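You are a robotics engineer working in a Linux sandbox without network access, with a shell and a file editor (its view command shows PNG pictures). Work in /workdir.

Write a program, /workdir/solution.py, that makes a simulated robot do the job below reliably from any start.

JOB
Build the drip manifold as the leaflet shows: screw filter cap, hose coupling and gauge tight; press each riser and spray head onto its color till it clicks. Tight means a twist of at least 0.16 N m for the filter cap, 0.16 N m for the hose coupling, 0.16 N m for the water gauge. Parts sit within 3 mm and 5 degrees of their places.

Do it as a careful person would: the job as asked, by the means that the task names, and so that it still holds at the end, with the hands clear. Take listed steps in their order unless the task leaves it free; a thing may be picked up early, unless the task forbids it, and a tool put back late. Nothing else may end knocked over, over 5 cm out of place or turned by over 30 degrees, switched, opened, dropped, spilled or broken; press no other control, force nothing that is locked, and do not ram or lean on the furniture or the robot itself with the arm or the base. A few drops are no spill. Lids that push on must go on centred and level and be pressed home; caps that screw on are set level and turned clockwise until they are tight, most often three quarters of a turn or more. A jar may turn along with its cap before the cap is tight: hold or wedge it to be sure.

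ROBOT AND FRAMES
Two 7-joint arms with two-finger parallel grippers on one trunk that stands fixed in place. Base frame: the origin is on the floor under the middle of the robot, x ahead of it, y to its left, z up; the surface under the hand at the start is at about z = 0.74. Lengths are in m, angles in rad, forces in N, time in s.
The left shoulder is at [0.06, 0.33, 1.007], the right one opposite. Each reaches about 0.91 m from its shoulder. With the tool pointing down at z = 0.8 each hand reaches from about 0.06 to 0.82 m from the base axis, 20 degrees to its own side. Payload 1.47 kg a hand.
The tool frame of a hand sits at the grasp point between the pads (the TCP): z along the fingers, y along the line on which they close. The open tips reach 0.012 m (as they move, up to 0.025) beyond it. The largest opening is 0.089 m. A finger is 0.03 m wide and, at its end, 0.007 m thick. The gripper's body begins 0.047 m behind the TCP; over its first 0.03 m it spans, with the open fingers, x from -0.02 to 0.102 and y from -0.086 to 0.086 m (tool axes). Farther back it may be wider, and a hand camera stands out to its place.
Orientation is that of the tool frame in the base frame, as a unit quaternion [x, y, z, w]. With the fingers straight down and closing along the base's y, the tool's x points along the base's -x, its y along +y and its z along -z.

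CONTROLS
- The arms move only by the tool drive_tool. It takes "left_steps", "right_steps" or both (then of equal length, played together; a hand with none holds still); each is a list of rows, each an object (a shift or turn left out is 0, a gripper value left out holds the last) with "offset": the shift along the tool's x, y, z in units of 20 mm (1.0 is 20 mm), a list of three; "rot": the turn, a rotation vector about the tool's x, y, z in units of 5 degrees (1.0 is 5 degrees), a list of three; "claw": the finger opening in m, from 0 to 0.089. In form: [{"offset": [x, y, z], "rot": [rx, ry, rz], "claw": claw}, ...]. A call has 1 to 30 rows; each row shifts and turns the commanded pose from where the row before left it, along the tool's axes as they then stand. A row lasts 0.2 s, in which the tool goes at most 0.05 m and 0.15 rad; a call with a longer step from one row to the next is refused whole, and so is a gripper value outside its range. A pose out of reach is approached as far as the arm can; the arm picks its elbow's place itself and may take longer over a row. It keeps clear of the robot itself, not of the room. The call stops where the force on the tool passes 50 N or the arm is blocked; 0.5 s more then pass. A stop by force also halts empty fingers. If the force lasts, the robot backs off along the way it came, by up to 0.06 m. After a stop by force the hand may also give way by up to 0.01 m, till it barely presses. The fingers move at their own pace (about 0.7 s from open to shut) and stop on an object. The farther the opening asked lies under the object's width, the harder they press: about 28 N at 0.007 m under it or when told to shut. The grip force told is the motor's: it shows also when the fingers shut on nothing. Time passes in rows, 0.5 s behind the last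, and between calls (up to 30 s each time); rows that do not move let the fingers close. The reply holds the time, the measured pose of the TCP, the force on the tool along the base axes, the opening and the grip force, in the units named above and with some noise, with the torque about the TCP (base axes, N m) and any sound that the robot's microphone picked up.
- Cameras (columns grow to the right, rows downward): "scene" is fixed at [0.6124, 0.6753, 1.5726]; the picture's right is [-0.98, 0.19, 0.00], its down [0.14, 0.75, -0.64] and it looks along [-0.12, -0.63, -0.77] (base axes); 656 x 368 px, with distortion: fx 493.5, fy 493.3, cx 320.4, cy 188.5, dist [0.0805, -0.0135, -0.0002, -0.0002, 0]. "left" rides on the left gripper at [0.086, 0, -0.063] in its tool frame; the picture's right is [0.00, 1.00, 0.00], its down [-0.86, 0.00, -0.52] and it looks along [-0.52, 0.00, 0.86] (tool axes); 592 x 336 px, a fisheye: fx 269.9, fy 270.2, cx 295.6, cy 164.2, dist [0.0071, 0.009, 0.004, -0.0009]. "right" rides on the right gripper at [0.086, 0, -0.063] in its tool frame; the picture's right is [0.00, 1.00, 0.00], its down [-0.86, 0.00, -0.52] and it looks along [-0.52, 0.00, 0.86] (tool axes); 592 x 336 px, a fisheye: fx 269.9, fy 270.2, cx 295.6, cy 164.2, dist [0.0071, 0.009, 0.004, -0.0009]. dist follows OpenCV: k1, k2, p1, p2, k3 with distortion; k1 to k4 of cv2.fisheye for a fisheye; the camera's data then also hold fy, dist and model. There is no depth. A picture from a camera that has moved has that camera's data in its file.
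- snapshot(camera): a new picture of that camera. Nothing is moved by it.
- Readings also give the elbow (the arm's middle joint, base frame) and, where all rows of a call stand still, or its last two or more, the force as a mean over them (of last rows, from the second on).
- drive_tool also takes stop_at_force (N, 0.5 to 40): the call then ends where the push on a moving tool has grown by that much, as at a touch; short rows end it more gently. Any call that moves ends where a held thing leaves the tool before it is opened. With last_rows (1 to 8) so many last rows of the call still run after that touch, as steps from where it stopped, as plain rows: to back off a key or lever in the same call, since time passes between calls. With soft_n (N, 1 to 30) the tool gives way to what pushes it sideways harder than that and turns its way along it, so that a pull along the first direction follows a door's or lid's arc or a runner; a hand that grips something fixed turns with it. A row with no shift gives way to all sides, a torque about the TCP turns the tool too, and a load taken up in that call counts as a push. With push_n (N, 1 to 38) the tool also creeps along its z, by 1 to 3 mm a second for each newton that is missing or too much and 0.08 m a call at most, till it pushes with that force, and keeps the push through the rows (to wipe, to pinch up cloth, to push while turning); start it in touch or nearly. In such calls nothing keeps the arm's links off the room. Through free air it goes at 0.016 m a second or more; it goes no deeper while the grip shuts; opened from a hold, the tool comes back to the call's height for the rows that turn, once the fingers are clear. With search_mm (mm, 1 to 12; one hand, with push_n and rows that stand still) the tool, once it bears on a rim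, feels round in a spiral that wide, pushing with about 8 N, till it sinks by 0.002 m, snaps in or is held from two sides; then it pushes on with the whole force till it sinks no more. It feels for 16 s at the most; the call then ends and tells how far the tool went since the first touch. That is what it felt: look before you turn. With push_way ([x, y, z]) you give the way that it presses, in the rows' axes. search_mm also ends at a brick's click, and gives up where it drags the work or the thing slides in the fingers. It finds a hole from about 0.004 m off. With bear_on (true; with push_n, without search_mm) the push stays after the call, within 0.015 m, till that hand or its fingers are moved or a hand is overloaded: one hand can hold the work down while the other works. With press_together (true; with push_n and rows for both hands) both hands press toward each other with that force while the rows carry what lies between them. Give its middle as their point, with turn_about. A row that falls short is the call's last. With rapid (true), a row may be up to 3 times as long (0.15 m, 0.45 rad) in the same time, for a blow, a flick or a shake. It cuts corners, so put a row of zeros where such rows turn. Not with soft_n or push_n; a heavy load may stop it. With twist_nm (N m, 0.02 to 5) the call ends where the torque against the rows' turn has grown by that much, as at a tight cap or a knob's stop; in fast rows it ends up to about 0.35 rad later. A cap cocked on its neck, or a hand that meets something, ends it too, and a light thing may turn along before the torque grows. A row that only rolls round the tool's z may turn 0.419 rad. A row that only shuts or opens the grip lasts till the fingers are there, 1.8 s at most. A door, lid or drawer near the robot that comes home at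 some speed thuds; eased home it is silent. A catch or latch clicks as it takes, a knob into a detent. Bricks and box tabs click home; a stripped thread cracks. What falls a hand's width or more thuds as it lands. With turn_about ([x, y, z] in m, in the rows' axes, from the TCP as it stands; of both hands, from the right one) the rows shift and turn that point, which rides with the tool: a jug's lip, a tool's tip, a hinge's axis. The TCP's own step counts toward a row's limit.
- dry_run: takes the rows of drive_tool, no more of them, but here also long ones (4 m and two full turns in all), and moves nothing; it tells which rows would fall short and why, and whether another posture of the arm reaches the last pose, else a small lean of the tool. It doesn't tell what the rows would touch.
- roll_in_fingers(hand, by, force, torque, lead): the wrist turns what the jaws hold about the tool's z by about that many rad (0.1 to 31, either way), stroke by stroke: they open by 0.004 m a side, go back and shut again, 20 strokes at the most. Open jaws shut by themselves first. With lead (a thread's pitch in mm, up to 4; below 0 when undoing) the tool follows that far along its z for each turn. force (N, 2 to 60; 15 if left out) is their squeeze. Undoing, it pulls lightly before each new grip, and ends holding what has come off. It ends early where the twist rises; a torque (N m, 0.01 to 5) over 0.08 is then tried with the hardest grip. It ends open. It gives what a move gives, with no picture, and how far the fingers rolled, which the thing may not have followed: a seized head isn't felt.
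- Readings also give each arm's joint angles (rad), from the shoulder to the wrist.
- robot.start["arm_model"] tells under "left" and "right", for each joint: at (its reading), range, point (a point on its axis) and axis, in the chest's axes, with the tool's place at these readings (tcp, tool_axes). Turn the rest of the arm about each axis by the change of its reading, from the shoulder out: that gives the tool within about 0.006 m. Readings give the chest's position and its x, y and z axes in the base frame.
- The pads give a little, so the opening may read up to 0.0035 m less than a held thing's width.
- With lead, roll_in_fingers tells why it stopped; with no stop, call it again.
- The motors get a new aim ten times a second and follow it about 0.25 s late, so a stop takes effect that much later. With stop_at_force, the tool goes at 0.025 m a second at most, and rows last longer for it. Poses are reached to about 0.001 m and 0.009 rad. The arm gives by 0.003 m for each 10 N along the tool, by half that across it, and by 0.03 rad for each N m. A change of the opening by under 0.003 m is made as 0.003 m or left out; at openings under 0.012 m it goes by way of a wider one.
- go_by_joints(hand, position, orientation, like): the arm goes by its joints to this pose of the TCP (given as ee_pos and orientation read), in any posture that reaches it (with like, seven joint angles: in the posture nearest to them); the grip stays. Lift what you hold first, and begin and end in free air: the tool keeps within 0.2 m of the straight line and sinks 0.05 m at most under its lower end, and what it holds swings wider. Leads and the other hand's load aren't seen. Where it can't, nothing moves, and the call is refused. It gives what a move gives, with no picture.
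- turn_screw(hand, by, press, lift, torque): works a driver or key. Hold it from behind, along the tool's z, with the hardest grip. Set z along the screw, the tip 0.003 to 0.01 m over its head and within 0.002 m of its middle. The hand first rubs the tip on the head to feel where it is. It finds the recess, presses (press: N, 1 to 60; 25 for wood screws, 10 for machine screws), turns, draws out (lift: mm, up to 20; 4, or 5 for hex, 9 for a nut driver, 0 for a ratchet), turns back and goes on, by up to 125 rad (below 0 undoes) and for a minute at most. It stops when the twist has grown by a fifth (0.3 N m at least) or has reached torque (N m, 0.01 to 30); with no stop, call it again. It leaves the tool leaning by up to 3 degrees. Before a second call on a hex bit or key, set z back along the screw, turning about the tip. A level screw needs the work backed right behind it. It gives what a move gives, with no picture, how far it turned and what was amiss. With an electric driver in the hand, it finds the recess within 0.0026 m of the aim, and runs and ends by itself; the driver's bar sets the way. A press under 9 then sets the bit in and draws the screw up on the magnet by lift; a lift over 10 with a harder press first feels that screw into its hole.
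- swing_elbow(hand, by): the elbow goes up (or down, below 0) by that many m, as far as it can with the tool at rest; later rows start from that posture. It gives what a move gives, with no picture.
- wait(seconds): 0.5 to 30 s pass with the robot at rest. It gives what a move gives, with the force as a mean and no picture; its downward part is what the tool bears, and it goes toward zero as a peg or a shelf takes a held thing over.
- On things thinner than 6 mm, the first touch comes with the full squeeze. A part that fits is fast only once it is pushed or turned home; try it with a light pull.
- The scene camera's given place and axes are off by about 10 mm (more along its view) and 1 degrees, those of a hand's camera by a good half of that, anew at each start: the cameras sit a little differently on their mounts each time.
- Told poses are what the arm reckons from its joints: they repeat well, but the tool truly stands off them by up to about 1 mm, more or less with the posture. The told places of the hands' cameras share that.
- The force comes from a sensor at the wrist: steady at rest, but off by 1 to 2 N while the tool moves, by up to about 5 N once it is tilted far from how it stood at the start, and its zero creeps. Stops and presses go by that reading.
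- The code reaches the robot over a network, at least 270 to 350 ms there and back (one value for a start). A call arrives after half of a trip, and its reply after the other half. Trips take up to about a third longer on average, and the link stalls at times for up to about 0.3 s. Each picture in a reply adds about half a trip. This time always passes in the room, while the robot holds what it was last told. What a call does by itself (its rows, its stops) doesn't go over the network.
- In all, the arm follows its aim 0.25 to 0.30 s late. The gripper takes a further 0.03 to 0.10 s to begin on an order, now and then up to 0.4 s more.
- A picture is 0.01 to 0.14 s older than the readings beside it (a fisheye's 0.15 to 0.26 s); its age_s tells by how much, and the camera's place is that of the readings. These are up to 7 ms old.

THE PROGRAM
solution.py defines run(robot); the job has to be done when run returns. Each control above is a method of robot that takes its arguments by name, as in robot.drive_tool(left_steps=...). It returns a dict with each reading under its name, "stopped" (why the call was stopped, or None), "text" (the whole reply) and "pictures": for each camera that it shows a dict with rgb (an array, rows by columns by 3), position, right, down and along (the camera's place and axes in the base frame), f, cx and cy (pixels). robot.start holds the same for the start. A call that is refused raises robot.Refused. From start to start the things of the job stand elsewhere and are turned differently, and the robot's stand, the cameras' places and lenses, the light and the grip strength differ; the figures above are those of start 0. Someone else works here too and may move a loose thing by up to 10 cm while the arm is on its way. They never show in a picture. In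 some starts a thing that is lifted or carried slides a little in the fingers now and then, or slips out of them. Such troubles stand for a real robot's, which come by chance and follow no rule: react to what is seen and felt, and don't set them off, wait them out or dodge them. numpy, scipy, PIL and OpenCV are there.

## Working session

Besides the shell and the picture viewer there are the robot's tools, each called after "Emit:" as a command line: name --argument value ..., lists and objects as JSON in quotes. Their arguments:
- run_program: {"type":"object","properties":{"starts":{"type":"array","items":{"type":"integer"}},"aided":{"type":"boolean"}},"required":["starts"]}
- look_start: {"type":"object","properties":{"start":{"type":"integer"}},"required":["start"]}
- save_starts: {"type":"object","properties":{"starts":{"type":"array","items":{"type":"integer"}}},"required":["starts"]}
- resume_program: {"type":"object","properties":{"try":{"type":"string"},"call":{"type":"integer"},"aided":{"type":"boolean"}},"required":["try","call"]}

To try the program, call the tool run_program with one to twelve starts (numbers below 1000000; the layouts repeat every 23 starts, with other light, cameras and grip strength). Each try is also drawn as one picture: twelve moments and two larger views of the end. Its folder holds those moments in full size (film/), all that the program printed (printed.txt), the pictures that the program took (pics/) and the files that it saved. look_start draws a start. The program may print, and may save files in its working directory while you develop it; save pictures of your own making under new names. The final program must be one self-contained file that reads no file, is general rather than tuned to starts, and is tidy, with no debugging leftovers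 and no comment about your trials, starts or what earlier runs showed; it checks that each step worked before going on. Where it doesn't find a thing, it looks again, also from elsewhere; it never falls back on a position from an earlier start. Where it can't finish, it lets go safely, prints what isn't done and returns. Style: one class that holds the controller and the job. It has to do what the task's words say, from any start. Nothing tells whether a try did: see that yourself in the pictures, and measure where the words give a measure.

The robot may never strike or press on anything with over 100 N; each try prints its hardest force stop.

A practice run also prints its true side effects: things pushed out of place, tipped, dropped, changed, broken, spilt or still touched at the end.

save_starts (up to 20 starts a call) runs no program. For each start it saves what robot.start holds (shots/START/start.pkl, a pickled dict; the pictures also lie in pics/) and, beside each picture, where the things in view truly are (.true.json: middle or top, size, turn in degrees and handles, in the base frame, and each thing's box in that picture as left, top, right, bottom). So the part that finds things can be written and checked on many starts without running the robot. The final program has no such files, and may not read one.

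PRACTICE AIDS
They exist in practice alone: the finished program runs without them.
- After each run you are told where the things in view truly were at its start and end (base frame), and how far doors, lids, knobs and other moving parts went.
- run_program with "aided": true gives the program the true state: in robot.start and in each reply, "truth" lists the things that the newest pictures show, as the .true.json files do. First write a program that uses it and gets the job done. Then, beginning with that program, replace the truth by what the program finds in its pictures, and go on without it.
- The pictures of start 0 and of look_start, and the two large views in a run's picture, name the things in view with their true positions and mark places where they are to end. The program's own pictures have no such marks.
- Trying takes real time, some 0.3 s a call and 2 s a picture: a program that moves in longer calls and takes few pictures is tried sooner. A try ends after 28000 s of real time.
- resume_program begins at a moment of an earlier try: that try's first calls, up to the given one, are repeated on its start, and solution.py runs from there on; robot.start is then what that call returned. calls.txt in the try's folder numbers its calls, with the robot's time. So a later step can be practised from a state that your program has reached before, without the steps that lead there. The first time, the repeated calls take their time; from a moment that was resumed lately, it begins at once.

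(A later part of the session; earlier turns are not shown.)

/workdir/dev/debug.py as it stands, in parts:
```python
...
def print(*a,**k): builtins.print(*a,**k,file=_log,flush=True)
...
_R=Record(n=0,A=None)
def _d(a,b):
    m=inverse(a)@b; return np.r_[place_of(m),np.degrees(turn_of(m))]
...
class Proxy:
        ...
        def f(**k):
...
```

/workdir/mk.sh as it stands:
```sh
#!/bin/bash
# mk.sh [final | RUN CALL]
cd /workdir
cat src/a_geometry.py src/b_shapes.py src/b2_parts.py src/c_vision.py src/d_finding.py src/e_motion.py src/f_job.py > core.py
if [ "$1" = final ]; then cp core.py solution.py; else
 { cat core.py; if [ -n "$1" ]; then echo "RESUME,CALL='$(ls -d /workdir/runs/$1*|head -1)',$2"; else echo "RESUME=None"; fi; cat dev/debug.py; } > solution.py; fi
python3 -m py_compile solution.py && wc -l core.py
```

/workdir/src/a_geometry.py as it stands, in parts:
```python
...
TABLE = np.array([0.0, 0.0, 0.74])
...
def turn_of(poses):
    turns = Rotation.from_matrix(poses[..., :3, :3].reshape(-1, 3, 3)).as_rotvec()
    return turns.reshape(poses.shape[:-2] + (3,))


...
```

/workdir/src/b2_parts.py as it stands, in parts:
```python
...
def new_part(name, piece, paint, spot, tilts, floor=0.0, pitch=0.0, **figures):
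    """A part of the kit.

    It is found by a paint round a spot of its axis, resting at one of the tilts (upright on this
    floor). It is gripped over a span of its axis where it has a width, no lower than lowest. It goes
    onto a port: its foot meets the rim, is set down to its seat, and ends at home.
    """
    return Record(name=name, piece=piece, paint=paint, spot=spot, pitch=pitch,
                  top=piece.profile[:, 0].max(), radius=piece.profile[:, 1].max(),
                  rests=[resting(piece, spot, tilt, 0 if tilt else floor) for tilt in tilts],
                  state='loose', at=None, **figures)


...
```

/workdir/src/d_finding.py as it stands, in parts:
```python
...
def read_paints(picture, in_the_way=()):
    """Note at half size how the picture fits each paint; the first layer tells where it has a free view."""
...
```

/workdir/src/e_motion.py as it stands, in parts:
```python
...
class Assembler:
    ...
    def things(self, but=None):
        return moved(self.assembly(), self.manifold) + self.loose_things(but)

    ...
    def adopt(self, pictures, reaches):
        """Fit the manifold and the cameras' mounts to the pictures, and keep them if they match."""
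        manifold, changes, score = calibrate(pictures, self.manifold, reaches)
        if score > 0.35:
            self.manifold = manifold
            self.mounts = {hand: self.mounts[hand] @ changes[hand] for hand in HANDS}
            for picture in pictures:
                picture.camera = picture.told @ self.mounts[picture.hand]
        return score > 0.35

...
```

```bash
cd /workdir && cat src/f_job.py dev/debug.py
```

```text
    # ------------------------------------------------------------ picking a part up

    def plans(self, part, maps, places):
        """For each hand: the holds, the ways to pick the part at the places, and the cost of setting it on."""
        holds, cost = holds_for(part, places[0])
        plans = []
        for hand in HANDS:
            picks = self.grasps(hand, maps, part, places, holds, 65)
            picks.cost += cost
            sets = self.grasps(hand, maps, part, self.over_port(part, part.seat)[None], holds, part.rim - part.seat + 25)
            plans.append(Record(hand=hand, holds=holds, picks=picks, sets=sets.cost))
        return plans

    def choose_pick(self, part):
        """The best way to pick the part; one that cannot go on to its port counts as a long detour."""
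        for clutter in (True, False):
            maps = self.relief(part, clutter)
            cost, k, plan = min(((cost, k, plan) for plan in self.plans(part, maps, part.at[None])
                                 for k, cost in enumerate(plan.picks.cost[0] + np.minimum(plan.sets[0], 7))),
                                key=lambda entry: entry[0])
            if np.isfinite(cost):
                return Record(hand=plan.hand, hold=plan.holds[k], tool=plan.picks.tools[0, k],
                              joints=plan.picks.joints[0, k], clutter=clutter, direct=plan.sets[0, k] < 7)
        raise RuntimeError(f'there is no room to grasp the {part.name}')

    def sight(self, part, hand):
        """Look at the part from close by; the picture, if the part lay as expected."""
        picture, expected, others = self.snapshot(hand), part.at, self.things(part)
        score, at = confirm(part, expected, picture, others)
        if score < FOUND:
            read_paints(picture, moved(self.assembly(), self.manifold) + self.fixtures)
            part.state = 'lost'
            if self.spot(part, [picture]):
                self.review([picture])
            raise RuntimeError(f'the {part.name} is not where it was')
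        part.at = at
        if length(middle_of(part, at) - middle_of(part, expected)) < 7 and at[:3, 2] @ expected[:3, 2] > 0.96:
            return picture

    def pick(self, part):
        way = self.choose_pick(part)
        hand, grasp = way.hand, inverse(part.at) @ way.tool
        self.make_way_for(hand)
        self.travel(hand, self.relief(clutter=way.clutter), raised(way.tool, 65), way.joints)
        self.grip(hand, part.width + 11)
        for height in (24, 0):
            picture = self.sight(part, hand)
            if picture is None:
                return self.lift(hand, 0 if height else 40)
            if self.move(hand, raised(part.at @ grasp, height), picture.tool, step=10, stop_at_force=5):
                self.lift(hand, 50)
                raise RuntimeError(f'the fingers met something beside the {part.name}')
        self.grip(hand, 0)
        if not -3 < self.opening(hand) - part.width < 3.5:
            self.grip(hand, part.width + 11)
            self.lift(hand, 50)
            raise RuntimeError(f'the fingers missed the {part.name}')
        self.take(part, hand, self.snapshot(hand), way.direct)

    def take(self, part, hand, picture, direct):
        """Note how the gripped part lies in the fingers and how it looks there, and lift it."""
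        hold = inverse(picture.tool) @ part.at
        self.held = Record(part=part, hand=hand, hold=hold, direct=direct, first_hold=hold,
                           first_look=refit_hold(part, hold, picture)[1])
        part.state = 'held'
        self.lift(hand, 55)

    def check_hold(self, picture):
        """Follow the part if it has slid in the fingers."""
        held = self.held
        down = -picture.tool[2, :3] * (1, 0, 1)
        score, look = max((refit_hold(held.part, pose(by * down) @ held.hold, picture) for by in (0, 4, 9)),
                          key=lambda entry: entry[0])
        slide = look @ inverse(held.first_look)
        shift = length(middle_of(held.part, slide @ held.first_hold) - middle_of(held.part, held.first_hold))
        if score > 0.3 and (shift > 1.0 or np.degrees(length(turn_of(slide))) > 2.5):
            held.hold = slide @ held.first_hold

    def put_down(self):
        """Lay the held part on a free place of the table from where it can be taken to its port."""
        held, part = self.held, self.held.part
        maps = self.relief()
        rest = min(part.rests, key=lambda rest: abs(rest[2, 2] - part.at[2, 2]) + (rest[2, 3] > 5) * (rest[2, 2] > 0.9))
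        spots = free_places(self.table, maps, 0.5 * part.top + 32, self.on_bench(part.port, -130, 0))
        yaws = np.arange(0, 360, 30 if abs(rest[2, 2]) < 0.9 else 360)
        places = (pose(spots)[:, None] @ about(Z, yaws) @ rest).reshape(-1, 4, 4)
        puts = self.grasps(held.hand, maps, part, raised(places, 2), held.hold[None], 60)
        onward = np.min([(plan.picks.cost + plan.sets).min(1) for plan in self.plans(part, maps, places)], 0)
        cost = puts.cost[:, 0] + np.minimum(onward, 30)
        if not np.isfinite(cost.min()):
            raise RuntimeError(f'there is no room to put the {part.name} down')
        k = cost.argmin()
        self.travel(held.hand, maps, raised(puts.tools[k, 0], 60), puts.joints[k, 0])
        self.move(held.hand, raised(puts.tools[k, 0], 10))
        self.move(held.hand, raised(puts.tools[k, 0], -8), step=3, stop_at_force=3)
        self.release('loose', places[k], 60)

    def release(self, state, at, rise):
        held, self.held = self.held, None
        held.part.state, held.part.at = state, at
        self.grip(held.hand, held.part.width + 11)
        self.lift(held.hand, rise)

    # ------------------------------------------------------------ setting a part on its port

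    def foot(self):
        return place_of(self.tool(self.held.hand) @ self.held.hold)

    def set_on(self, part):
        held, hand = self.held, self.held.hand
        maps, rise = self.relief(), part.rim - part.seat + 25
        way = self.grasps(hand, maps, part, self.over_port(part, part.seat)[None], held.hold[None], rise)
        if not held.direct or not np.isfinite(way.cost[0, 0]):
            return self.put_down()
        self.travel(hand, maps, raised(way.tools[0, 0], rise), way.joints[0, 0])
        for offset in np.vstack([0 * X, 1.7 * about(Z, np.array([0, 180, 60, 240, 120, 300]))[:, :3, 0]]):
            for height in (4, 3) if not offset.any() else (4,):
                picture = self.snapshot(hand)
                self.check_hold(picture)
                if not self.check_manifold(picture):
                    return
                place = place_of(self.over_port(part, part.rim + height)) + offset
                goal = stood_on(picture.tool @ held.hold, place) @ inverse(held.hold)
                if gap(goal, picture.tool)[1] > 8:
                    return
                self.move(hand, goal, picture.tool, step=10)
            if self.sink(part):
                return self.release('set', self.over_port(part, self.foot()[2]), 45)
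            self.lift(hand, max(part.rim + 8 - self.foot()[2], 8))
        self.lift(hand, 20)
        held.direct = False
        raise RuntimeError(f'the {part.name} does not go onto its port')

    def sink(self, part):
        """Push the held part into its seat; tell whether it went in."""
        hand = self.held.hand
        bias, self.clicked = self.state[hand + '_wrist_force'][2], False
        self.push_down(hand, 5, bias)
        if self.foot()[2] > part.seat + 1 and not part.pitch:
            self.push_down(hand, 11, bias)
        return self.foot()[2] < max(part.rim - 1.5, part.seat + 2)

    def inspect(self, part, hand):
        """Make sure from above that the part stands on its port."""
        picture = self.snapshot(hand)
        if not self.check_manifold(picture):
            raise RuntimeError('the manifold has moved')
        score, at = settle(part, part.at, [picture], self.things(part), (4, 2, 2), 2.0)
        if score < 0.3 or length(place_of(at) - place_of(part.at)) > 6:
            part.state = 'lost'
            raise RuntimeError(f'the {part.name} is not on its port')
        return picture

    # ------------------------------------------------------------ making a part fast

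    def press(self, part):
        """Press the part home with the shut fingertips."""
        maps, tip = self.relief(part), fingertip(0)
        angles = grid(np.arange(0, 360, 15), (0, -16, 16, -28, 28))
        tools = about(Z, angles[:, 0]) @ POINTING_DOWN @ about(X, angles[:, 1])
        corners = tip * Z - 6 * np.sign(tools[:, 2, 1].round(3))[:, None] * Y
        tools = tools @ pose(-corners)
        options = []
        for hand in HANDS:
            joints, cost = self.choices(hand, maps, pose(place_of(self.over_port(part, part.home + part.top))) @ tools, 0, 45)
            cost += np.abs(angles[:, 1]) / 16 + (gap(self.tool(hand), part.at)[0] > 200)
            options.append((cost.min(), hand, cost.argmin(), joints[cost.argmin()]))
        cost, hand, k, joints = min(options, key=lambda option: option[0])
        if not np.isfinite(cost):
            raise RuntimeError(f'there is no room to press the {part.name}')

        def over_top(height):
            return pose(place_of(self.over_port(part, height + part.top))) @ tools[k]

        self.make_way_for(hand)
        self.travel(hand, self.relief(), over_top(part.home + 45), joints)
        self.grip(hand, 40)
        picture = self.inspect(part, hand)
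        self.grip(hand, 0)
        self.move(hand, over_top(part.at[2, 3] + 4), picture.tool, step=12)
        bias = self.state[hand + '_wrist_force'][2]
        for force in (8, 20, 32, 38):
            self.push_down(hand, force, bias)
            foot = place_of(self.tool(hand) @ pose(corners[k]))[2] - part.top
            if self.clicked and foot < part.home + 1.5:
                part.state = 'done'
                break
        self.lift(hand, 40)
        if part.state != 'done':
            raise RuntimeError(f'the {part.name} has not clicked')

    def choose_stroke(self, part):
        """The hand, hold, first pose and angle of the longest easy clockwise stroke round the part."""
        maps, options = self.relief(part), []
        spins = about(Z, -np.arange(0, 720, 10))
        for hand in HANDS:
            for slant in (0, -15, 15, -30, 30):
                hold = turning_hold(part, slant)
                tools = self.over_port(part, part.home) @ spins @ inverse(hold)
                joints, cost = self.choices(hand, maps, tools[:36], part.width + 9, part.seat - part.home + 25)
                joints, fine = np.tile(joints, (2, 1)), np.tile((cost < 5) & (np.abs(joints[:, 6]) < 2.7), 2)
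                links = fine[:-1] & fine[1:] & (np.abs(np.diff(joints[:, 6])) < 0.6)
                runs = [np.append(links[first:first + 30], False).argmin() for first in range(36)]
                first = np.argmax(runs)
                options.append((runs[first] - abs(slant) / 8, runs[first], Record(
                    hand=hand, hold=hold, spin=spins[first], joints=joints[first], angle=np.radians(10 * runs[first]))))
        _, run, stroke = max(options, key=lambda option: option[0] + 100 * (option[1] >= 4))
        if run < 4:
            raise RuntimeError(f'there is no room to turn the {part.name}')
        return stroke

    def turn(self, stroke, angle, step, **options):
        """Turn the hand clockwise round the part's axis; tell how far it went and if it was stopped."""
        count, before = int(np.ceil(abs(angle) / step)), self.tool(stroke.hand)
        move = stroke.hold @ pose(turn=-angle / count * Z) @ inverse(stroke.hold)
        stopped = self.drive(stroke.hand, rows_along(np.array([np.eye(4), move])) * count, **options)
        went = -turn_of(self.tool(stroke.hand) @ inverse(before))[2]
        return (went + 0.3) % (2 * np.pi) - 0.3 if stopped else angle, stopped

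    def screw(self, part):
        """Turn the part down stroke by stroke, and in small steps once it resists, till it is tight."""
        stroke = self.choose_stroke(part)
        hand, opening = stroke.hand, part.width + 9
        step = 0.3 if stroke.hold[2, 2] < -0.999 else 0.14

        def first_pose(foot):
            return self.over_port(part, foot) @ stroke.spin @ inverse(stroke.hold)

        self.make_way_for(hand)
        self.travel(hand, self.relief(), first_pose(part.seat + 25), stroke.joints)
        self.grip(hand, opening)
        picture = self.inspect(part, hand)
        self.move(hand, first_pose(part.at[2, 3]), picture.tool, step=10)
        turned, resisting, twist = 0.0, False, 0.0
        while twist < TIGHT - 0.03 and turned < 7 * 2 * np.pi:
            idle, went = self.twist(hand), 0.0
            self.grip(hand, 0)
            if not -3 < self.opening(hand) - part.width < 3.5:
                break
            lead = part.pitch * stroke.angle / (2 * np.pi)
            self.lift(hand, -lead)
            if not resisting:
                went, resisting = self.turn(stroke, stroke.angle, step, twist_nm=0.08)
            while resisting and went < stroke.angle and self.twist(hand) - idle < TIGHT:
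                went += self.turn(stroke, 0.06, 0.06)[0]
                resisting = self.twist(hand) - idle > 0.04 or went < 0.3
            twist = self.twist(hand)
            self.grip(hand, opening)
            twist -= self.twist(hand)
            turned += went
            part.at = self.over_port(part, max(part.seat - part.pitch * turned / (2 * np.pi), part.home))
            if twist < TIGHT - 0.03:
                self.turn(stroke, -went, step)
                self.move(hand, first_pose(part.at[2, 3]))
        self.grip(hand, opening)
        self.lift(hand, 45)
        if twist < TIGHT - 0.03:
            raise RuntimeError(f'the {part.name} does not get tight')
        part.state = 'done'

    # ------------------------------------------------------------ the job

    def advance(self, part):
        """Do the next step for the part."""
        if part.state == 'lost':
            self.look_for(part)
        elif part.state == 'loose':
            self.pick(part)
        elif part.state == 'held':
            self.set_on(part)
        elif part.pitch:
            self.screw(part)
        elif part.seat > part.home:
            self.press(part)
        else:
            self.inspect(part, min(HANDS, key=lambda hand: gap(self.tool(hand), part.at)[0]))
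            part.state = 'done'

    def fit(self, part):
        for _ in range(20):
            try:
                self.advance(part)
            except (RuntimeError, self.robot.Refused) as setback:
                print(f'Setback: {setback}.')
            if part.state == 'done':
                return
        raise RuntimeError(f'the {part.name} could not be fitted')

    def build(self):
        try:
            self.survey()
            for part in self.parts:
                self.fit(part)
        except (RuntimeError, self.robot.Refused) as trouble:
            print(f'Giving up: {trouble}.')
        for hand in HANDS:
            self.park(hand)
        left = [part.name for part in self.parts if part.state != 'done']
        print('Not done: ' + ', '.join(left) + '.' if left else 'The manifold is built.')


def run(robot):
    Assembler(robot).build()


# ======== development only
import builtins, time, pickle, traceback
_log=open('log.txt','w')
def print(*a,**k): builtins.print(*a,**k,file=_log,flush=True)
np.set_printoptions(linewidth=220,suppress=True,precision=2)
_R=Record(n=0,A=None)
def _d(a,b):
    m=inverse(a)@b; return np.r_[place_of(m),np.degrees(turn_of(m))]
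def _wrap(name,fmt):
    f=globals()[name]
    def g(*a,**k):
        r=f(*a,**k); print('     ',name,fmt(a,r)); return r
    globals()[name]=g
_wrap('search',lambda a,r:(a[0].name,round(r[0],2),None if r[1] is None else (middle_of(a[0],r[1]),r[1][:3,2])))
_wrap('confirm',lambda a,r:(round(r[0],2),middle_of(a[0],r[1]),'moved',middle_of(a[0],r[1])-middle_of(a[0],a[1]),'axis',r[1][:3,2],round(a[1][:3,2]@r[1][:3,2],3)))
_wrap('refit_manifold',lambda a,r:(round(r[0],2),_d(a[1],r[1])[[0,1,2,5]]))
_wrap('refit_hold',lambda a,r:(round(r[0],2),middle_of(a[0],r[1])-middle_of(a[0],_R.A.held.first_hold if _R.A.held else a[1]),round(np.degrees(turn_of(r[1]@inverse(_R.A.held.first_hold if _R.A.held else a[1])))[1],1)))
_wrap('calibrate',lambda a,r:(round(r[2],2),place_of(r[0]),*(_d(np.eye(4),m) for m in r[1].values())))
class Proxy:
    def __init__(s,r): s.r=r; s.start=r.start; s.Refused=r.Refused
    def __getattr__(s,name):
        def f(**k):
            _R.n+=1; r=getattr(s.r,name)(**k)
            if name=='dry_run' and 'fall short' in r['text']: print(_R.n,'dry_run',r['text'][:400].replace('\n',' '))
            elif name=='snapshot': print(_R.n,'snapshot',k['camera'])
            elif name!='dry_run':
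                h=k.get('hand') or [x for x in HANDS if x+'_steps' in k][0]
                extra=[l for l in r['text'].split('\n') if l and not l.startswith(('left','right','chest','time'))]
                print(_R.n,h[0],len(k.get(h+'_steps',())),{a:(round(b,2) if isinstance(b,float) else b) for a,b in k.items() if 'steps' not in a and a not in('push_way','soft_n')} or '','t',r['time'],(1000*(r[h+'_ee_pos']-TABLE)).round(1),'F',np.array(r[h+'_wrist_force']),'T',np.array(r[h+'_torque']),'w %.1f'%(1000*r[h+'_width']),'q',np.array(r[h+'_joint angles']) if len(k.get(h+'_steps',()))>8 else r[h+'_joint angles'][6],extra or '')
            return r
        return f
class Debug(Assembler):
    def advance(s,part):
        print('==',part.name,part.state,'call',_R.n,'t',s.state['time'],'cpu %.0f'%time.process_time())
        pickle.dump({k:v for k,v in vars(s).items() if k not in('robot','state','table','clutter')},open('state_%03d.pkl'%_R.n,'wb'))
        return Assembler.advance(s,part)
    def survey(s):
        Assembler.survey(s); pickle.dump((np.packbits(s.table),np.packbits(s.clutter>0)),open('maps.pkl','wb'))
    def snapshot(s,hand):
        p=Assembler.snapshot(s,hand)
        pickle.dump(dict(opening=s.opening(hand),camera=p.camera,manifold=s.manifold,held=s.held and (s.held.part.name,s.held.hold),parts={q.name:(q.state,q.at) for q in s.parts}),open('snap_%03d.pkl'%_R.n,'wb'))
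        return p
    def choose_pick(s,part):
        w=Assembler.choose_pick(s,part); print('   pick',w.hand,'slant',round(np.degrees(np.arctan2(w.hold[0,2],-w.hold[2,2]))),'direct',w.direct,'clutter',w.clutter,'z',w.tool[:3,2],w.joints); return w
    def choose_stroke(s,part):
        w=Assembler.choose_stroke(s,part); print('   stroke',w.hand,'slant',round(np.degrees(np.arctan2(w.hold[0,2],-w.hold[2,2]))),'angle %.2f'%w.angle,w.joints); return w
    def push_down(s,hand,force,bias):
        Assembler.push_down(s,hand,force,bias)
        if s.held: p=s.held.part; print('      foot',place_of(inverse(s.over_port(p,p.rim))@pose(s.foot())),'tilt %.1f'%np.degrees(np.arccos(min(1,(s.tool(hand)@s.held.hold)[2,2]))))
def run(robot):
    _R.A=A=Debug(Proxy(robot))
    try:
        if RESUME:
            vars(A).update(pickle.load(open(RESUME+'/state_%03d.pkl'%CALL,'rb'))); t,c=pickle.load(open(RESUME+'/maps.pkl','rb')); _R.n=CALL
            A.table=np.unpackbits(t)[:SPOTS[...,0].size].reshape(SPOTS.shape[:2])>0; A.clutter=np.int16(55)*np.unpackbits(c).reshape(MAP_SIZE); A.survey=lambda:pickle.dump((t,c),open('maps.pkl','wb'))
            A.fit=lambda part:part.state=='done' or Assembler.fit(A,part)
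        A.build()
    except Exception: print(traceback.format_exc())
    print('END t',A.state['time'],'cpu %.0f'%time.process_time())
    builtins.print(''.join(l for l in open('log.txt') if l.startswith(('Setback','Giving','Not done','The mani','END','Trying','Traceback')))[-900:])
```

Emit:
run_program --starts '[13]'

```text
start 13: the program ran to its end; ended at 0 s after 0 calls; force stops 0; side effects: none; picture: runs/016_start13/film.png
truly, at the start (base frame, m): drip manifold middle [0.605, 0.001, 0.78], turned -90.0 degrees; filter screen middle [0.764, 0.319, 0.763], turned -133.0 degrees; filter cap middle [0.46, 0.218, 0.754], turned 80.0 degrees; hose coupling middle [0.612, 0.294, 0.753], turned 72.0 degrees; water gauge middle [0.637, 0.386, 0.759], turned 133.0 degrees; red riser middle [0.517, -0.145, 0.748], turned 145.0 degrees; red spray head middle [0.439, 0.036, 0.748], turned -99.0 degrees; yellow riser middle [0.623, -0.26, 0.787], turned -85.0 degrees; yellow spray head middle [0.47, -0.189, 0.748], turned 15.0 degrees; green riser middle [0.462, -0.275, 0.795], turned -85.0 degrees; green spray head middle [0.482, 0.01, 0.748], turned 5.0 degrees; blue riser middle [0.569, -0.265, 0.802], turned -85.0 degrees; blue spray head middle [0.806, -0.278, 0.748], turned -143.0 degrees; gauge block middle [0.505, 0.12, 0.748], turned -90.0 degrees; riser block middle [0.542, -0.268, 0.749], turned -85.0 degrees; manifold leaflet middle [0.794, -0.027, 0.873], turned -90.0 degrees
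truly, at the end (base frame, m): drip manifold middle [0.605, 0.001, 0.78], turned -90.0 degrees; filter screen middle [0.764, 0.319, 0.763], turned -133.0 degrees; filter cap middle [0.46, 0.218, 0.754], turned 80.0 degrees; hose coupling middle [0.612, 0.294, 0.753], turned 72.0 degrees; water gauge middle [0.637, 0.386, 0.759], turned 133.0 degrees; red riser middle [0.517, -0.145, 0.748], turned 145.0 degrees; red spray head middle [0.439, 0.036, 0.748], turned -99.0 degrees; yellow riser middle [0.623, -0.26, 0.787], turned -85.0 degrees; yellow spray head middle [0.47, -0.189, 0.748], turned 15.0 degrees; green riser middle [0.462, -0.275, 0.795], turned -85.0 degrees; green spray head middle [0.482, 0.01, 0.748], turned 5.0 degrees; blue riser middle [0.569, -0.265, 0.802], turned -85.0 degrees; blue spray head middle [0.806, -0.278, 0.748], turned -143.0 degrees; gauge block middle [0.505, 0.12, 0.748], turned -90.0 degrees; riser block middle [0.542, -0.268, 0.749], turned -85.0 degrees; manifold leaflet middle [0.794, -0.027, 0.873], turned -90.0 degrees
Traceback (most recent call last):
END t 0.0 cpu 1
```

```bash
cd /workdir && cat runs/016_start13/log.txt
```

```text
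      calibrate (np.float64(0.62), array([606.75,   1.5 ,  -0.  ]), array([-1.49,  0.88, -2.52,  0.02, -0.14,  0.49]), array([ 1.29,  1.58, -4.07, -0.12,  0.48, -0.25]))
Traceback (most recent call last):
  File "solution.py", line 1536, in run
    A.build()
    ~~~~~~~^^
  File "solution.py", line 1464, in build
    self.survey()
    ~~~~~~~~~~~^^
  File "solution.py", line 1517, in survey
    Assembler.survey(s); pickle.dump((np.packbits(s.table),np.packbits(s.clutter>0)),open('maps.pkl','wb'))
    ~~~~~~~~~~~~~~~~^^^
  File "solution.py", line 1106, in survey
    pictures += self.view(hand, target, distance, side * yaw, pitch)
                ~~~~~~~~~^^^^^^^^^^^^^^^^^^^^^^^^^^^^^^^^^^^^^^^^^^^
  File "solution.py", line 1043, in view
    self.make_way_for(hand)
    ~~~~~~~~~~~~~~~~~^^^^^^
  File "solution.py", line 1037, in make_way_for
    self.park(HANDS[1 - HANDS.index(hand)])
    ~~~~~~~~~^^^^^^^^^^^^^^^^^^^^^^^^^^^^^^
  File "solution.py", line 1033, in park
    maps = self.relief(clutter=self.table is None)
  File "solution.py", line 940, in relief
    return widened(np.maximum(heights_of(self.things(but)), self.clutter * clutter))
                                         ~~~~~~~~~~~^^^^^
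  File "solution.py", line 937, in things
    return moved(self.assembly(), self.manifold) + self.loose_things(but)
                                                   ~~~~~~~~~~~~~~~~~^^^^^
  File "solution.py", line 933, in loose_things
    return self.fixtures + [moved([part.piece], part.at)[0] for part in self.parts
                            ~~~~~^^^^^^^^^^^^^^^^^^^^^^^
  File "solution.py", line 202, in moved
    return [Record(**{**vars(piece), 'pose': by @ piece.pose}) for piece in shape]
                                             ~~~^~~~~~~~~~~~
ValueError: matmul: Input operand 0 does not have enough dimensions (has 0, gufunc core with signature (n?,k),(k,m?)->(n?,m?) requires 1)

END t 0.0 cpu 1
```

```bash
cd /workdir && cat tool_truth.py tool_mont.py dev/off.py; ls shots/13 shots/13/pics; head -c 900 shots/13/pics/*left.true.json; cat py
```

```text
import json, glob, numpy as np
def truth(s):
    T={}
    for f in sorted(glob.glob(f'shots/{s}/pics/*.true.json')):
        for t in json.load(open(f))['things']: T[t['name']]=t
    return T
import cv2, numpy as np, sys
def mont(files, cols, out, scale=1):
    ims=[cv2.imread(f) if isinstance(f,str) else f for f in files]
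    h=max(i.shape[0] for i in ims); w=max(i.shape[1] for i in ims)
    rows=(len(ims)+cols-1)//cols
    M=np.zeros((rows*h,cols*w,3),np.uint8)
    for k,i in enumerate(ims):
        M[k//cols*h:k//cols*h+i.shape[0],k%cols*w:k%cols*w+i.shape[1]]=i
    if scale!=1: M=cv2.resize(M,None,fx=scale,fy=scale,interpolation=cv2.INTER_CUBIC)
    cv2.imwrite(out,M)
import glob, pickle
def snaps(run,pat='*'):
    return [pickle.load(open(f,'rb')) for f in sorted(glob.glob(glob.glob('runs/%03d_*'%run)[0]+'/snap_*_%s.pkl'%pat))]
def bgr(d): return np.ascontiguousarray(d['pic']['rgb'][...,::-1])
import glob,json,pickle,time
for f in ('a_geometry','b_shapes','b2_parts','c_vision','d_finding'): exec(open(f'src/{f}.py').read())
from tool_mont import mont
np.set_printoptions(linewidth=200,suppress=True,precision=2)
RUNS=sorted(glob.glob('runs/01[45]_*'))
def load(run):
    meta=json.load(open(run+'/meta.json')); files=[f for f in sorted(glob.glob(run+'/pics/*.png')) if '/000_' not in f]; P=[]; T={}
    for f,m in zip(files,meta):
        d=json.load(open(f[:-3]+'json')); d['rgb']=cv2.imread(f)[...,::-1]; d['position']=np.array(d['position'])
        p=picture_from(d,m['hand'],m['opening']); p.tag=m['tag']; P.append(p)
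        for t in m['truth']: T[t['name']]=t
    return P,T
def starts(run):
    P=[]
    for h in HANDS:
        d=json.load(open(f'{run}/pics/000_{h}.json')); d['rgb']=cv2.imread(f'{run}/pics/000_{h}.png')[...,::-1]; P.append(picture_from(d,h,88.7))
    return P
def tpose(t): return pose((*(1000*np.array(t['centre'][:2])),0))@about(Z,t['yaw'])
def draw(picture,shape,at,k=4,roi=None,in_the_way=(),size=None):
    e=outline(shape,inverse(picture.camera)@at,picture,in_the_way)
    im=np.clip(picture.rgb*picture.gains*175,0,255).astype(np.uint8)[...,::-1]
    if not len(e.points): return np.zeros((50,50,3),np.uint8)
    lo=e.pixels.min(0)-8; hi=e.pixels.max(0)+8
    if roi is not None: c=project(picture,apply(inverse(picture.camera)@at,np.array([roi[0]],float)))[0]; lo=c-roi[1]; hi=c+roi[1]
    if size: c=(lo+hi)/2; r=(hi-lo).max()/2; lo=c-r; hi=c+r; k=size/(2*r)
    out=cv2.warpAffine(np.ascontiguousarray(im),np.array([[k,0,-k*lo[0]],[0,k,-k*lo[1]]]),tuple(int(round(v)) for v in (hi-lo)*k),flags=cv2.INTER_CUBIC)
    miss,w=search_edges(picture,e,2)
    for u,ww in zip(e.pixels,w): cv2.circle(out,tuple(int(round(v*8)) for v in (u-lo)*k),9,(255,255,255) if ww>.4 else (255,0,255),-1,cv2.LINE_AA,3)
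    return out
def cal(run):
    P,T=load(run); base,cams=pickle.load(open('/tmp/cal_%s.pkl'%run.split('start')[1],'rb'))
    for p,c in zip(P,cams): p.camera=c
    return P,T,base
def rect(p,frame,xr,yr,k=4):
    xs=np.arange(xr[0],xr[1],1/k); ys=np.arange(yr[1],yr[0],-1/k)
    pts=np.stack([*np.meshgrid(xs,ys),np.zeros((len(ys),len(xs)))],-1)
    px=project(p,apply(inverse(p.camera)@frame,pts.reshape(-1,3)).reshape(pts.shape))
    im=np.clip(cv2.remap(p.rgb,px.astype(np.float32),None,cv2.INTER_CUBIC)*p.gains*175,0,255).astype(np.uint8)[...,::-1].copy()
    for x in range(int(np.ceil(xr[0]/10))*10,int(xr[1]),10):
        for y in range(int(np.ceil(yr[0]/10))*10,int(yr[1]),10):
            cv2.circle(im,(int((x-xr[0])*k),int((yr[1]-y)*k)),2 if x%50==0 and y%50==0 else 1,(255,255,0),-1)
        if x%50==0: cv2.putText(im,str(x),(int((x-xr[0])*k),12),0,.4,(255,0,0))
    return im
shots/13:
pics
start.pkl

shots/13/pics:
000_left.json
000_left.png
000_left.true.json
000_right.json
000_right.png
000_right.true.json
000_scene.json
000_scene.png
000_scene.true.json
{"time_s": 0.0, "things": [{"name": "drip manifold", "centre": [0.605, 0.001, 0.78], "size": [0.36, 0.09, 0.08], "yaw": -90.0, "tilt": 0, "foot_top_z": [0.74, 0.82], "box": [119, 154, 325, 218]}, {"name": "filter screen", "centre": [0.764, 0.319, 0.763], "size": [0.026, 0.026, 0.046], "yaw": -133.0, "tilt": 0, "foot_top_z": [0.74, 0.786], "box": [377, 234, 396, 260]}, {"name": "filter cap", "centre": [0.46, 0.218, 0.754], "size": [0.044, 0.044, 0.028], "yaw": 80.0, "tilt": 0, "foot_top_z": [0.74, 0.768], "box": [337, 78, 371, 114]}, {"name": "hose coupling", "centre": [0.612, 0.294, 0.753], "size": [0.03, 0.03, 0.04], "yaw": 72.0, "tilt": 104, "foot_top_z": [0.734, 0.773], "box": [374, 174, 399, 193]}, {"name": "water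 gauge", "centre": [0.637, 0.386, 0.759], "size": [0.042, 0.042, 0.038], "yaw": 133.0, "tilt": 0, "foot_top_z": [0.74, 0.778], "box": [423, 186, 448, 211]}, {"name": "red ri#!/bin/bash
cd /workdir; PYTHONPATH=$PYTHONPATH:/workdir exec python3 "$@"
```

```bash
cd /workdir && sed -i "s/state='loose', at=None, \*\*figures/state='lost', at=None, **figures/" src/b2_parts.py && python3 - <<'E'
import re
s=open('src/e_motion.py').read()
s=s.replace("""        for part in self.parts:
            part.state = 'lost'
        for picture in pictures:
            read_paints(picture, self.things())""","""        for picture in pictures:
            read_paints(picture, self.things())""")
open('src/e_motion.py','w').write(s)
s=open('dev/debug.py').read()
s=s.replace("""elif name=='snapshot': print(_R.n,'snapshot',k['camera'])""","""elif name=='snapshot':
                T={t['name']:t for t in r.get('truth',())}; _R.T.update(T); m=T.get('drip manifold'); t=_R.part and T.get(_R.part.name)
                print(_R.n,'snapshot',k['camera'],*(['TRUE man',_c(m)[:2],m['yaw']] if m else []),*(['TRUE part',_c(t),t['yaw'],t['tilt']] if t else []))""")
s=s.replace("_R=Record(n=0,A=None)","_R=Record(n=0,A=None,T={},part=None)\ndef _c(t): return (1000*(np.array(t['centre'])-TABLE)).round(1)")
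s=s.replace("""        print('==',part.name""","""        _R.part=part
        print('==',part.name""")
s=s.replace("round(r[0],2)","'%.2f'%r[0]").replace("round(r[2],2)","'%.2f'%r[2]")
s=s.replace("r=f(*a,**k); print('     ',name,fmt(a,r)); return r","r=f(*a,**k); print('     ',name,*fmt(a,r)); return r")
s=s.replace("_d(a[1],r[1])[[0,1,2,5]]))","_d(a[1],r[1])[[0,1,2,5]],'at',r[1][:2,3],'%.2f'%np.degrees(turn_of(r[1])[2])))")
open('dev/debug.py','w').write(s)
E
./mk.sh
```

```text
1474 core.py
```

Emit:
run_program --starts '[13]' --aided true

```text
start 13: the program ran to its end; ended at 131 s after 117 calls; force stops 0; side effects: wj dr screen is still touched; picture: runs/017_start13/film.png
truly, at the start (base frame, m): drip manifold middle [0.605, 0.001, 0.78], turned -90.0 degrees; filter screen middle [0.764, 0.319, 0.763], turned -133.0 degrees; filter cap middle [0.46, 0.218, 0.754], turned 80.0 degrees; hose coupling middle [0.612, 0.294, 0.753], turned 72.0 degrees; water gauge middle [0.637, 0.386, 0.759], turned 133.0 degrees; red riser middle [0.517, -0.145, 0.748], turned 145.0 degrees; red spray head middle [0.439, 0.036, 0.748], turned -99.0 degrees; yellow riser middle [0.623, -0.26, 0.787], turned -85.0 degrees; yellow spray head middle [0.47, -0.189, 0.748], turned 15.0 degrees; green riser middle [0.462, -0.275, 0.795], turned -85.0 degrees; green spray head middle [0.482, 0.01, 0.748], turned 5.0 degrees; blue riser middle [0.569, -0.265, 0.802], turned -85.0 degrees; blue spray head middle [0.806, -0.278, 0.748], turned -143.0 degrees; gauge block middle [0.505, 0.12, 0.748], turned -90.0 degrees; riser block middle [0.542, -0.268, 0.749], turned -85.0 degrees; manifold leaflet middle [0.794, -0.027, 0.873], turned -90.0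 degrees
truly, at the end (base frame, m): drip manifold middle [0.605, 0.001, 0.78], turned -90.0 degrees; filter screen middle [0.29, 0.477, 1.031], turned 118.0 degrees; filter cap middle [0.46, 0.218, 0.754], turned 80.0 degrees; hose coupling middle [0.612, 0.294, 0.753], turned 72.0 degrees; water gauge middle [0.637, 0.386, 0.759], turned 133.0 degrees; red riser middle [0.517, -0.145, 0.748], turned 145.0 degrees; yellow riser middle [0.623, -0.26, 0.787], turned -85.0 degrees; yellow spray head middle [0.47, -0.189, 0.748], turned 15.0 degrees; green riser middle [0.462, -0.275, 0.795], turned -85.0 degrees; blue riser middle [0.569, -0.265, 0.802], turned -85.0 degrees; blue spray head middle [0.806, -0.278, 0.748], turned -143.0 degrees; end cap middle [0.47, 0.55, 0.747], turned -90.0 degrees; thumb nut middle [0.49, 0.463, 0.747], turned -90.0 degrees; thumb nut middle [0.56, 0.483, 0.747], turned -90.0 degrees; chain sprocket middle [0.548, 0.565, 0.749], turned -90.0 degrees
he left hand has no clear way.
Setback: the left hand has no clear way.
Setback: the left hand has no clear way.
Setback: the left hand has no clear way.
Setback: the left hand has no clear way.
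Setback: the left hand has no clear way.
Setback: the left hand has no clear way.
Setback: the left hand has no clear way.
Setback: the left hand has no clear way.
Setback: the left hand has no clear way.
Setback: the left hand has no clear way.
Setback: the left hand has no clear way.
Setback: the left hand has no clear way.
Setback: the left hand has no clear way.
Setback: the left hand has no clear way.
Setback: the left hand has no clear way.
Giving up: the filter screen could not be fitted.
Not done: filter screen, filter cap, hose coupling, water gauge, red riser, yellow riser, green riser, blue riser, red spray head, yellow spray head, green spray head, blue spray head.
END t 130.5 cpu 15
```

```bash
cd /workdir && cut -c1-260 runs/017_start13/log.txt | head -130
```

```text
      calibrate 0.62 [606.75   1.5   -0.  ] [-1.49  0.88 -2.52  0.02 -0.14  0.49] [ 1.29  1.58 -4.07 -0.12  0.48 -0.25]
2 r 14  t 4.5 [ 289.7 -478.3  330.3] F [-0.1  0.  -0.5] T [-0.01 -0.01  0.  ] w 88.8 q [ 0.33 -0.9  -0.55  2.32 -0.42  1.63 -1.63] 
4 l 8  t 7.8 [599.6  19.7 176.4] F [0.  0.1 0.1] T [ 0.   -0.01 -0.01] w 88.8 q -2.452 
5 snapshot left TRUE man [605.   1.] -90.0
7 l 9  t 11.8 [667.6 323.4 240.3] F [-0.1  0.1  0. ] T [-0.02 -0.02  0.02] w 88.8 q [ 0.22  0.65 -0.42  1.12  0.35  1.56 -2.52] 
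8 snapshot left TRUE man [605.   1.] -90.0
10 l 9  t 15.7 [605.8  46.9 163. ] F [-0.1  0.   0. ] T [ 0.01 -0.02  0.01] w 88.8 q [ 0.72  0.49 -0.41  1.66  0.62  0.99 -1.55] 
11 snapshot left TRUE man [605.   1.] -90.0
13 l 6  t 19.1 [477.6 118.7 257.8] F [-0.2  0.2  0. ] T [-0.03 -0.03  0.03] w 88.8 q -1.389 
14 snapshot left TRUE man [605.   1.] -90.0
16 l 8  t 22.8 [550.7 346.3 238.1] F [ 0.1  0.  -0.2] T [-0.02  0.02 -0.01] w 88.8 q -1.079 
17 snapshot left TRUE man [605.   1.] -90.0
19 l 11  t 27.2 [583.   21.2 173. ] F [0. 0. 0.] T [ 0.   -0.01  0.01] w 88.8 q [ 0.99  0.35 -0.45  1.89 -0.07  0.64  0.64] 
20 snapshot left TRUE man [605.   1.] -90.0
22 l 12  t 31.6 [609.1  28.4 176. ] F [ 0.1 -0.2  0. ] T [0.03 0.01 0.  ] w 88.8 q [ 0.9   0.65 -0.56  1.38  0.34  1.22  1.62] 
23 snapshot left TRUE man [605.   1.] -90.0
25 l 25  t 38.6 [289.8 479.  330.3] F [-0.1  0.1  0. ] T [-0.02 -0.02  0.01] w 88.8 q [ 0.41 -0.93 -0.58  2.31 -0.46  1.66 -1.58] 
27 r 18  t 43.7 [600.3 -66.4 176.9] F [-0.3  0.  -0.5] T [-0.01 -0.05  0.  ] w 88.8 q [ 0.74  0.51 -0.38  1.53  0.2   1.14 -2.55] 
28 snapshot right TRUE man [605.   1.] -90.0
30 r 8  t 47.5 [ 667.5 -320.1  240.3] F [-0.2 -0.1 -0.5] T [ 0.01 -0.02  0.  ] w 88.8 q -2.539 
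31 snapshot right TRUE man [605.   1.] -90.0
33 r 8  t 51.1 [607.8 -93.9 163.4] F [-0.2  0.  -0.7] T [ 0.04 -0.03 -0.01] w 88.8 q -1.639 
34 snapshot right TRUE man [605.   1.] -90.0
36 r 5  t 54.1 [ 476.8 -115.4  256.9] F [-0.1  0.2 -0.4] T [-0.01 -0.01 -0.01] w 88.8 q -1.37 
37 snapshot right TRUE man [605.   1.] -90.0
39 r 8  t 57.7 [ 552.7 -343.9  237.9] F [ 0.1  0.  -0.7] T [0.03 0.   0.  ] w 88.8 q -1.079 
40 snapshot right TRUE man [605.   1.] -90.0
42 r 10  t 61.8 [581.6 -67.3 172.7] F [-0.3 -0.3 -0.4] T [ 0.04 -0.07  0.01] w 88.8 q [ 0.98  0.28 -0.5   2.   -0.07  0.59  0.57] 
43 snapshot right TRUE man [605.   1.] -90.0
45 r 12  t 66.3 [609.  -76.3 176.3] F [-0.3 -0.4 -0.2] T [ 0.06 -0.05  0.  ] w 88.8 q [ 0.89  0.57 -0.6   1.5   0.35  1.17  1.53] 
46 snapshot right TRUE man [605.   1.] -90.0
      calibrate 0.72 [605.88   1.52  -0.03] [-2.33 -1.15 -1.61 -0.1   0.31  0.17] [ 2.5  -0.64 -2.69  0.04 -0.35  0.09]
      calibrate 0.75 [605.88   1.52  -0.07] [ 0.21 -0.07  0.02 -0.02 -0.05  0.01] [ 0.09 -0.32 -0.06 -0.08 -0.02  0.02]
      search filter screen 0.54 (array([765.5, 318.6,  23. ]), array([0., 0., 1.]))
      search filter cap 0.72 (array([461.03, 218.64,  14.  ]), array([0., 0., 1.]))
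      search hose coupling 0.77 (array([612.4 , 294.43,  13.1 ]), array([ 0.28,  0.93, -0.24]))
      search water gauge 0.83 (array([637.84, 386.12,  19.  ]), array([0., 0., 1.]))
      search red riser 0.76 (array([ 517.92, -144.84,    8.44]), array([ 0.21,  0.97, -0.1 ]))
      search yellow riser 0.60 (array([ 623.14, -258.96,   47.5 ]), array([0., 0., 1.]))
      search green riser 0.71 (array([ 462.  , -274.06,   55.  ]), array([0., 0., 1.]))
      search blue riser 0.74 (array([ 569.56, -263.62,   62.5 ]), array([0., 0., 1.]))
      search red spray head 0.72 (array([439.53,  36.71,   8.2 ]), array([-0.14, -0.99,  0.  ]))
      search yellow spray head 0.70 (array([ 470.35, -188.02,    8.2 ]), array([0.97, 0.25, 0.  ]))
      search green spray head 0.78 (array([483.1 ,  10.21,   8.2 ]), array([0.99, 0.1 , 0.  ]))
      search blue spray head 0.73 (array([ 806.8 , -277.29,    8.2 ]), array([-0.8 , -0.61,  0.  ]))
== filter screen loose call 46 t 66.3 cpu 12
   pick left slant 0 direct True clutter True z [ 0.  0. -1.] [ 0.02  1.03  0.    0.76 -0.    1.35  0.31]
48 r 25  t 83.2 [ 287.9 -477.1  328.5] F [-0.4 -0.1 -0.6] T [ 0.01 -0.06  0.  ] w 88.8 q [ 0.45 -0.97 -0.59  2.33 -0.48  1.68 -1.54] 
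50 l 21  t 88.9 [765.6 318.9 128.9] F [0.  0.1 0.1] T [-0.01  0.    0.01] w 88.8 q [ 0.16  1.06 -0.37  0.75  0.33  1.38  0.2 ] 
51 l 1  t 90.5 [765.4 319.  129.1] F [ 0.  -0.2 -0.2] T [0.03 0.   0.01] w 36.7 q 0.202 
52 snapshot left TRUE man [605.   1.] -90.0 TRUE part [764. 319.  23.] -133.0 0
      confirm 0.68 [765.88 319.32  23.  ] moved [ 0.38  0.73 -0.  ] axis [0. 0. 1.] 1.0
53 l 6 {'stop_at_force': 5} t 94.0 [765.4 319.5  86.6] F [ 0.  -0.3 -0.1] T [0.05 0.01 0.  ] w 36.7 q 0.215 
54 snapshot left TRUE man [605.   1.] -90.0 TRUE part [764. 319.  23.] -133.0 0
      confirm 0.68 [765.53 318.8   23.  ] moved [-0.35 -0.52 -0.  ] axis [0. 0. 1.] 1.0
55 l 4 {'stop_at_force': 5} t 96.6 [764.5 318.3  62.6] F [ 0.  -0.3 -0.1] T [0.05 0.   0.01] w 36.7 q 0.232 
56 l 1  t 97.9 [764.5 318.3  62.9] F [-0.1 -0.4  0.1] T [ 0.04 -0.01  0.01] w 26.0 q 0.232 
57 snapshot left TRUE man [605.   1.] -90.0 TRUE part [764. 319.  23.] -133.0 0
      refit_hold 0.52 [-1.7   0.07  2.32] -1.0
58 l 4  t 100.2 [764.6 318.5 117.9] F [ 0.  -0.3 -0.3] T [0.04 0.02 0.02] w 26.0 q 0.248 
== filter screen held call 58 t 100.2 cpu 13
59 dry_run left hand would fall short: row 2 (row 2: the arm is stretched; short by 0.02 m and 0.0 rad; another posture of the arm reaches the last pose)
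60 dry_run left hand would fall short: row 2, 3 (row 2: the arm is stretched; short by 0.016 m and 0.0 rad; another posture of the arm reaches the last pose)
61 dry_run left hand would fall short: row 2, 3, 4 (row 2: the arm is stretched; short by 0.01 m and 0.0 rad; another posture of the arm reaches the last pose)
Setback: the left hand has no clear way.
== filter screen held call 61 t 100.2 cpu 13
62 dry_run left hand would fall short: row 2 (row 2: the arm is stretched; short by 0.02 m and 0.0 rad; another posture of the arm reaches the last pose)
63 dry_run left hand would fall short: row 2, 3 (row 2: the arm is stretched; short by 0.016 m and 0.0 rad; another posture of the arm reaches the last pose)
64 dry_run left hand would fall short: row 2, 3, 4 (row 2: the arm is stretched; short by 0.01 m and 0.0 rad; another posture of the arm reaches the last pose)
Setback: the left hand has no clear way.
== filter screen held call 64 t 100.2 cpu 13
65 dry_run left hand would fall short: row 2 (row 2: the arm is stretched; short by 0.02 m and 0.0 rad; another posture of the arm reaches the last pose)
66 dry_run left hand would fall short: row 2, 3 (row 2: the arm is stretched; short by 0.016 m and 0.0 rad; another posture of the arm reaches the last pose)
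67 dry_run left hand would fall short: row 2, 3, 4 (row 2: the arm is stretched; short by 0.01 m and 0.0 rad; another posture of the arm reaches the last pose)
Setback: the left hand has no clear way.
== filter screen held call 67 t 100.2 cpu 13
68 dry_run left hand would fall short: row 2 (row 2: the arm is stretched; short by 0.02 m and 0.0 rad; another posture of the arm reaches the last pose)
69 dry_run left hand would fall short: row 2, 3 (row 2: the arm is stretched; short by 0.016 m and 0.0 rad; another posture of the arm reaches the last pose)
70 dry_run left hand would fall short: row 2, 3, 4 (row 2: the arm is stretched; short by 0.01 m and 0.0 rad; another posture of the arm reaches the last pose)
Setback: the left hand has no clear way.
== filter screen held call 70 t 100.2 cpu 13
71 dry_run left hand would fall short: row 2 (row 2: the arm is stretched; short by 0.02 m and 0.0 rad; another posture of the arm reaches the last pose)
72 dry_run left hand would fall short: row 2, 3 (row 2: the arm is stretched; short by 0.016 m and 0.0 rad; another posture of the arm reaches the last pose)
73 dry_run left hand would fall short: row 2, 3, 4 (row 2: the arm is stretched; short by 0.01 m and 0.0 rad; another posture of the arm reaches the last pose)
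Setback: the left hand has no clear way.
== filter screen held call 73 t 100.2 cpu 13
74 dry_run left hand would fall short: row 2 (row 2: the arm is stretched; short by 0.02 m and 0.0 rad; another posture of the arm reaches the last pose)
75 dry_run left hand would fall short: row 2, 3 (row 2: the arm is stretched; short by 0.016 m and 0.0 rad; another posture of the arm reaches the last pose)
76 dry_run left hand would fall short: row 2, 3, 4 (row 2: the arm is stretched; short by 0.01 m and 0.0 rad; another posture of the arm reaches the last pose)
Setback: the left hand has no clear way.
== filter screen held call 76 t 100.2 cpu 13
77 dry_run left hand would fall short: row 2 (row 2: the arm is stretched; short by 0.02 m and 0.0 rad; another posture of the arm reaches the last pose)
78 dry_run left hand would fall short: row 2, 3 (row 2: the arm is stretched; short by 0.016 m and 0.0 rad; another posture of the arm reaches the last pose)
79 dry_run left hand would fall short: row 2, 3, 4 (row 2: the arm is stretched; short by 0.01 m and 0.0 rad; another posture of the arm reaches the last pose)
Setback: the left hand has no clear way.
== filter screen held call 79 t 100.2 cpu 13
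80 dry_run left hand would fall short: row 2 (row 2: the arm is stretched; short by 0.02 m and 0.0 rad; another posture of the arm reaches the last pose)
81 dry_run left hand would fall short: row 2, 3 (row 2: the arm is stretched; short by 0.016 m and 0.0 rad; another posture of the arm reaches the last pose)
82 dry_run left hand would fall short: row 2, 3, 4 (row 2: the arm is stretched; short by 0.01 m and 0.0 rad; another posture of the arm reaches the last pose)
Setback: the left hand has no clear way.
== filter screen held call 82 t 100.2 cpu 14
83 dry_run left hand would fall short: row 2 (row 2: the arm is stretched; short by 0.02 m and 0.0 rad; another posture of the arm reaches the last pose)
84 dry_run left hand would fall short: row 2, 3 (row 2: the arm is stretched; short by 0.016 m and 0.0 rad; another posture of the arm reaches the last pose)
85 dry_run left hand would fall short: row 2, 3, 4 (row 2: the arm is stretched; short by 0.01 m and 0.0 rad; another posture of the arm reaches the last pose)
Setback: the left hand has no clear way.
== filter screen held call 85 t 100.2 cpu 14
86 dry_run left hand would fall short: row 2 (row 2: the arm is stretched; short by 0.02 m and 0.0 rad; another posture of the arm reaches the last pose)
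87 dry_run left hand would fall short: row 2, 3 (row 2: the arm is stretched; short by 0.016 m and 0.0 rad; another posture of the arm reaches the last pose)
88 dry_run left hand would fall short: row 2, 3, 4 (row 2: the arm is stretched; short by 0.01 m and 0.0 rad; another posture of the arm reaches the last pose)
Setback: the left hand has no clear way.
== filter screen held call 88 t 100.2 cpu 14
89 dry_run left hand would fall short: row 2 (row 2: the arm is stretched; short by 0.02 m and 0.0 rad; another posture of the arm reaches the last pose)
90 dry_run left hand would fall short: row 2, 3 (row 2: the arm is stretched; short by 0.016 m and 0.0 rad; another posture of the arm reaches the last pose)
91 dry_run left hand would fall short: row 2, 3, 4 (row 2: the arm is stretched; short by 0.01 m and 0.0 rad; another posture of the arm reaches the last pose)
Setback: the left hand has no clear way.
== filter screen held call 91 t 100.2 cpu 14
92 dry_run left hand would fall short: row 2 (row 2: the arm is stretched; short by 0.02 m and 0.0 rad; another posture of the arm reaches the last pose)
93 dry_run left hand would fall short: row 2, 3 (row 2: the arm is stretched; short by 0.016 m and 0.0 rad; another posture of the arm reaches the last pose)
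94 dry_run left hand would fall short: row 2, 3, 4 (row 2: the arm is stretched; short by 0.01 m and 0.0 rad; another posture of the arm reaches the last pose)
Setback: the left hand has no clear way.
== filter screen held call 94 t 100.2 cpu 14
95 dry_run left hand would fall short: row 2 (row 2: the arm is stretched; short by 0.02 m and 0.0 rad; another posture of the arm reaches the last pose)
96 dry_run left hand would fall short: row 2, 3 (row 2: the arm is stretched; short by 0.016 m and 0.0 rad; another posture of the arm reaches the last pose)
97 dry_run left hand would fall short: row 2, 3, 4 (row 2: the arm is stretched; short by 0.01 m and 0.0 rad; another posture of the arm reaches the last pose)
Setback: the left hand has no clear way.
== filter screen held call 97 t 100.2 cpu 14
98 dry_run left hand would fall short: row 2 (row 2: the arm is stretched; short by 0.02 m and 0.0 rad; another posture of the arm reaches the last pose)
99 dry_run left hand would fall short: row 2, 3 (row 2: the arm is stretched; short by 0.016 m and 0.0 rad; another posture of the arm reaches the last pose)
100 dry_run left hand would fall short: row 2, 3, 4 (row 2: the arm is stretched; short by 0.01 m and 0.0 rad; another posture of the arm reaches the last pose)
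Setback: the left hand has no clear way.
```

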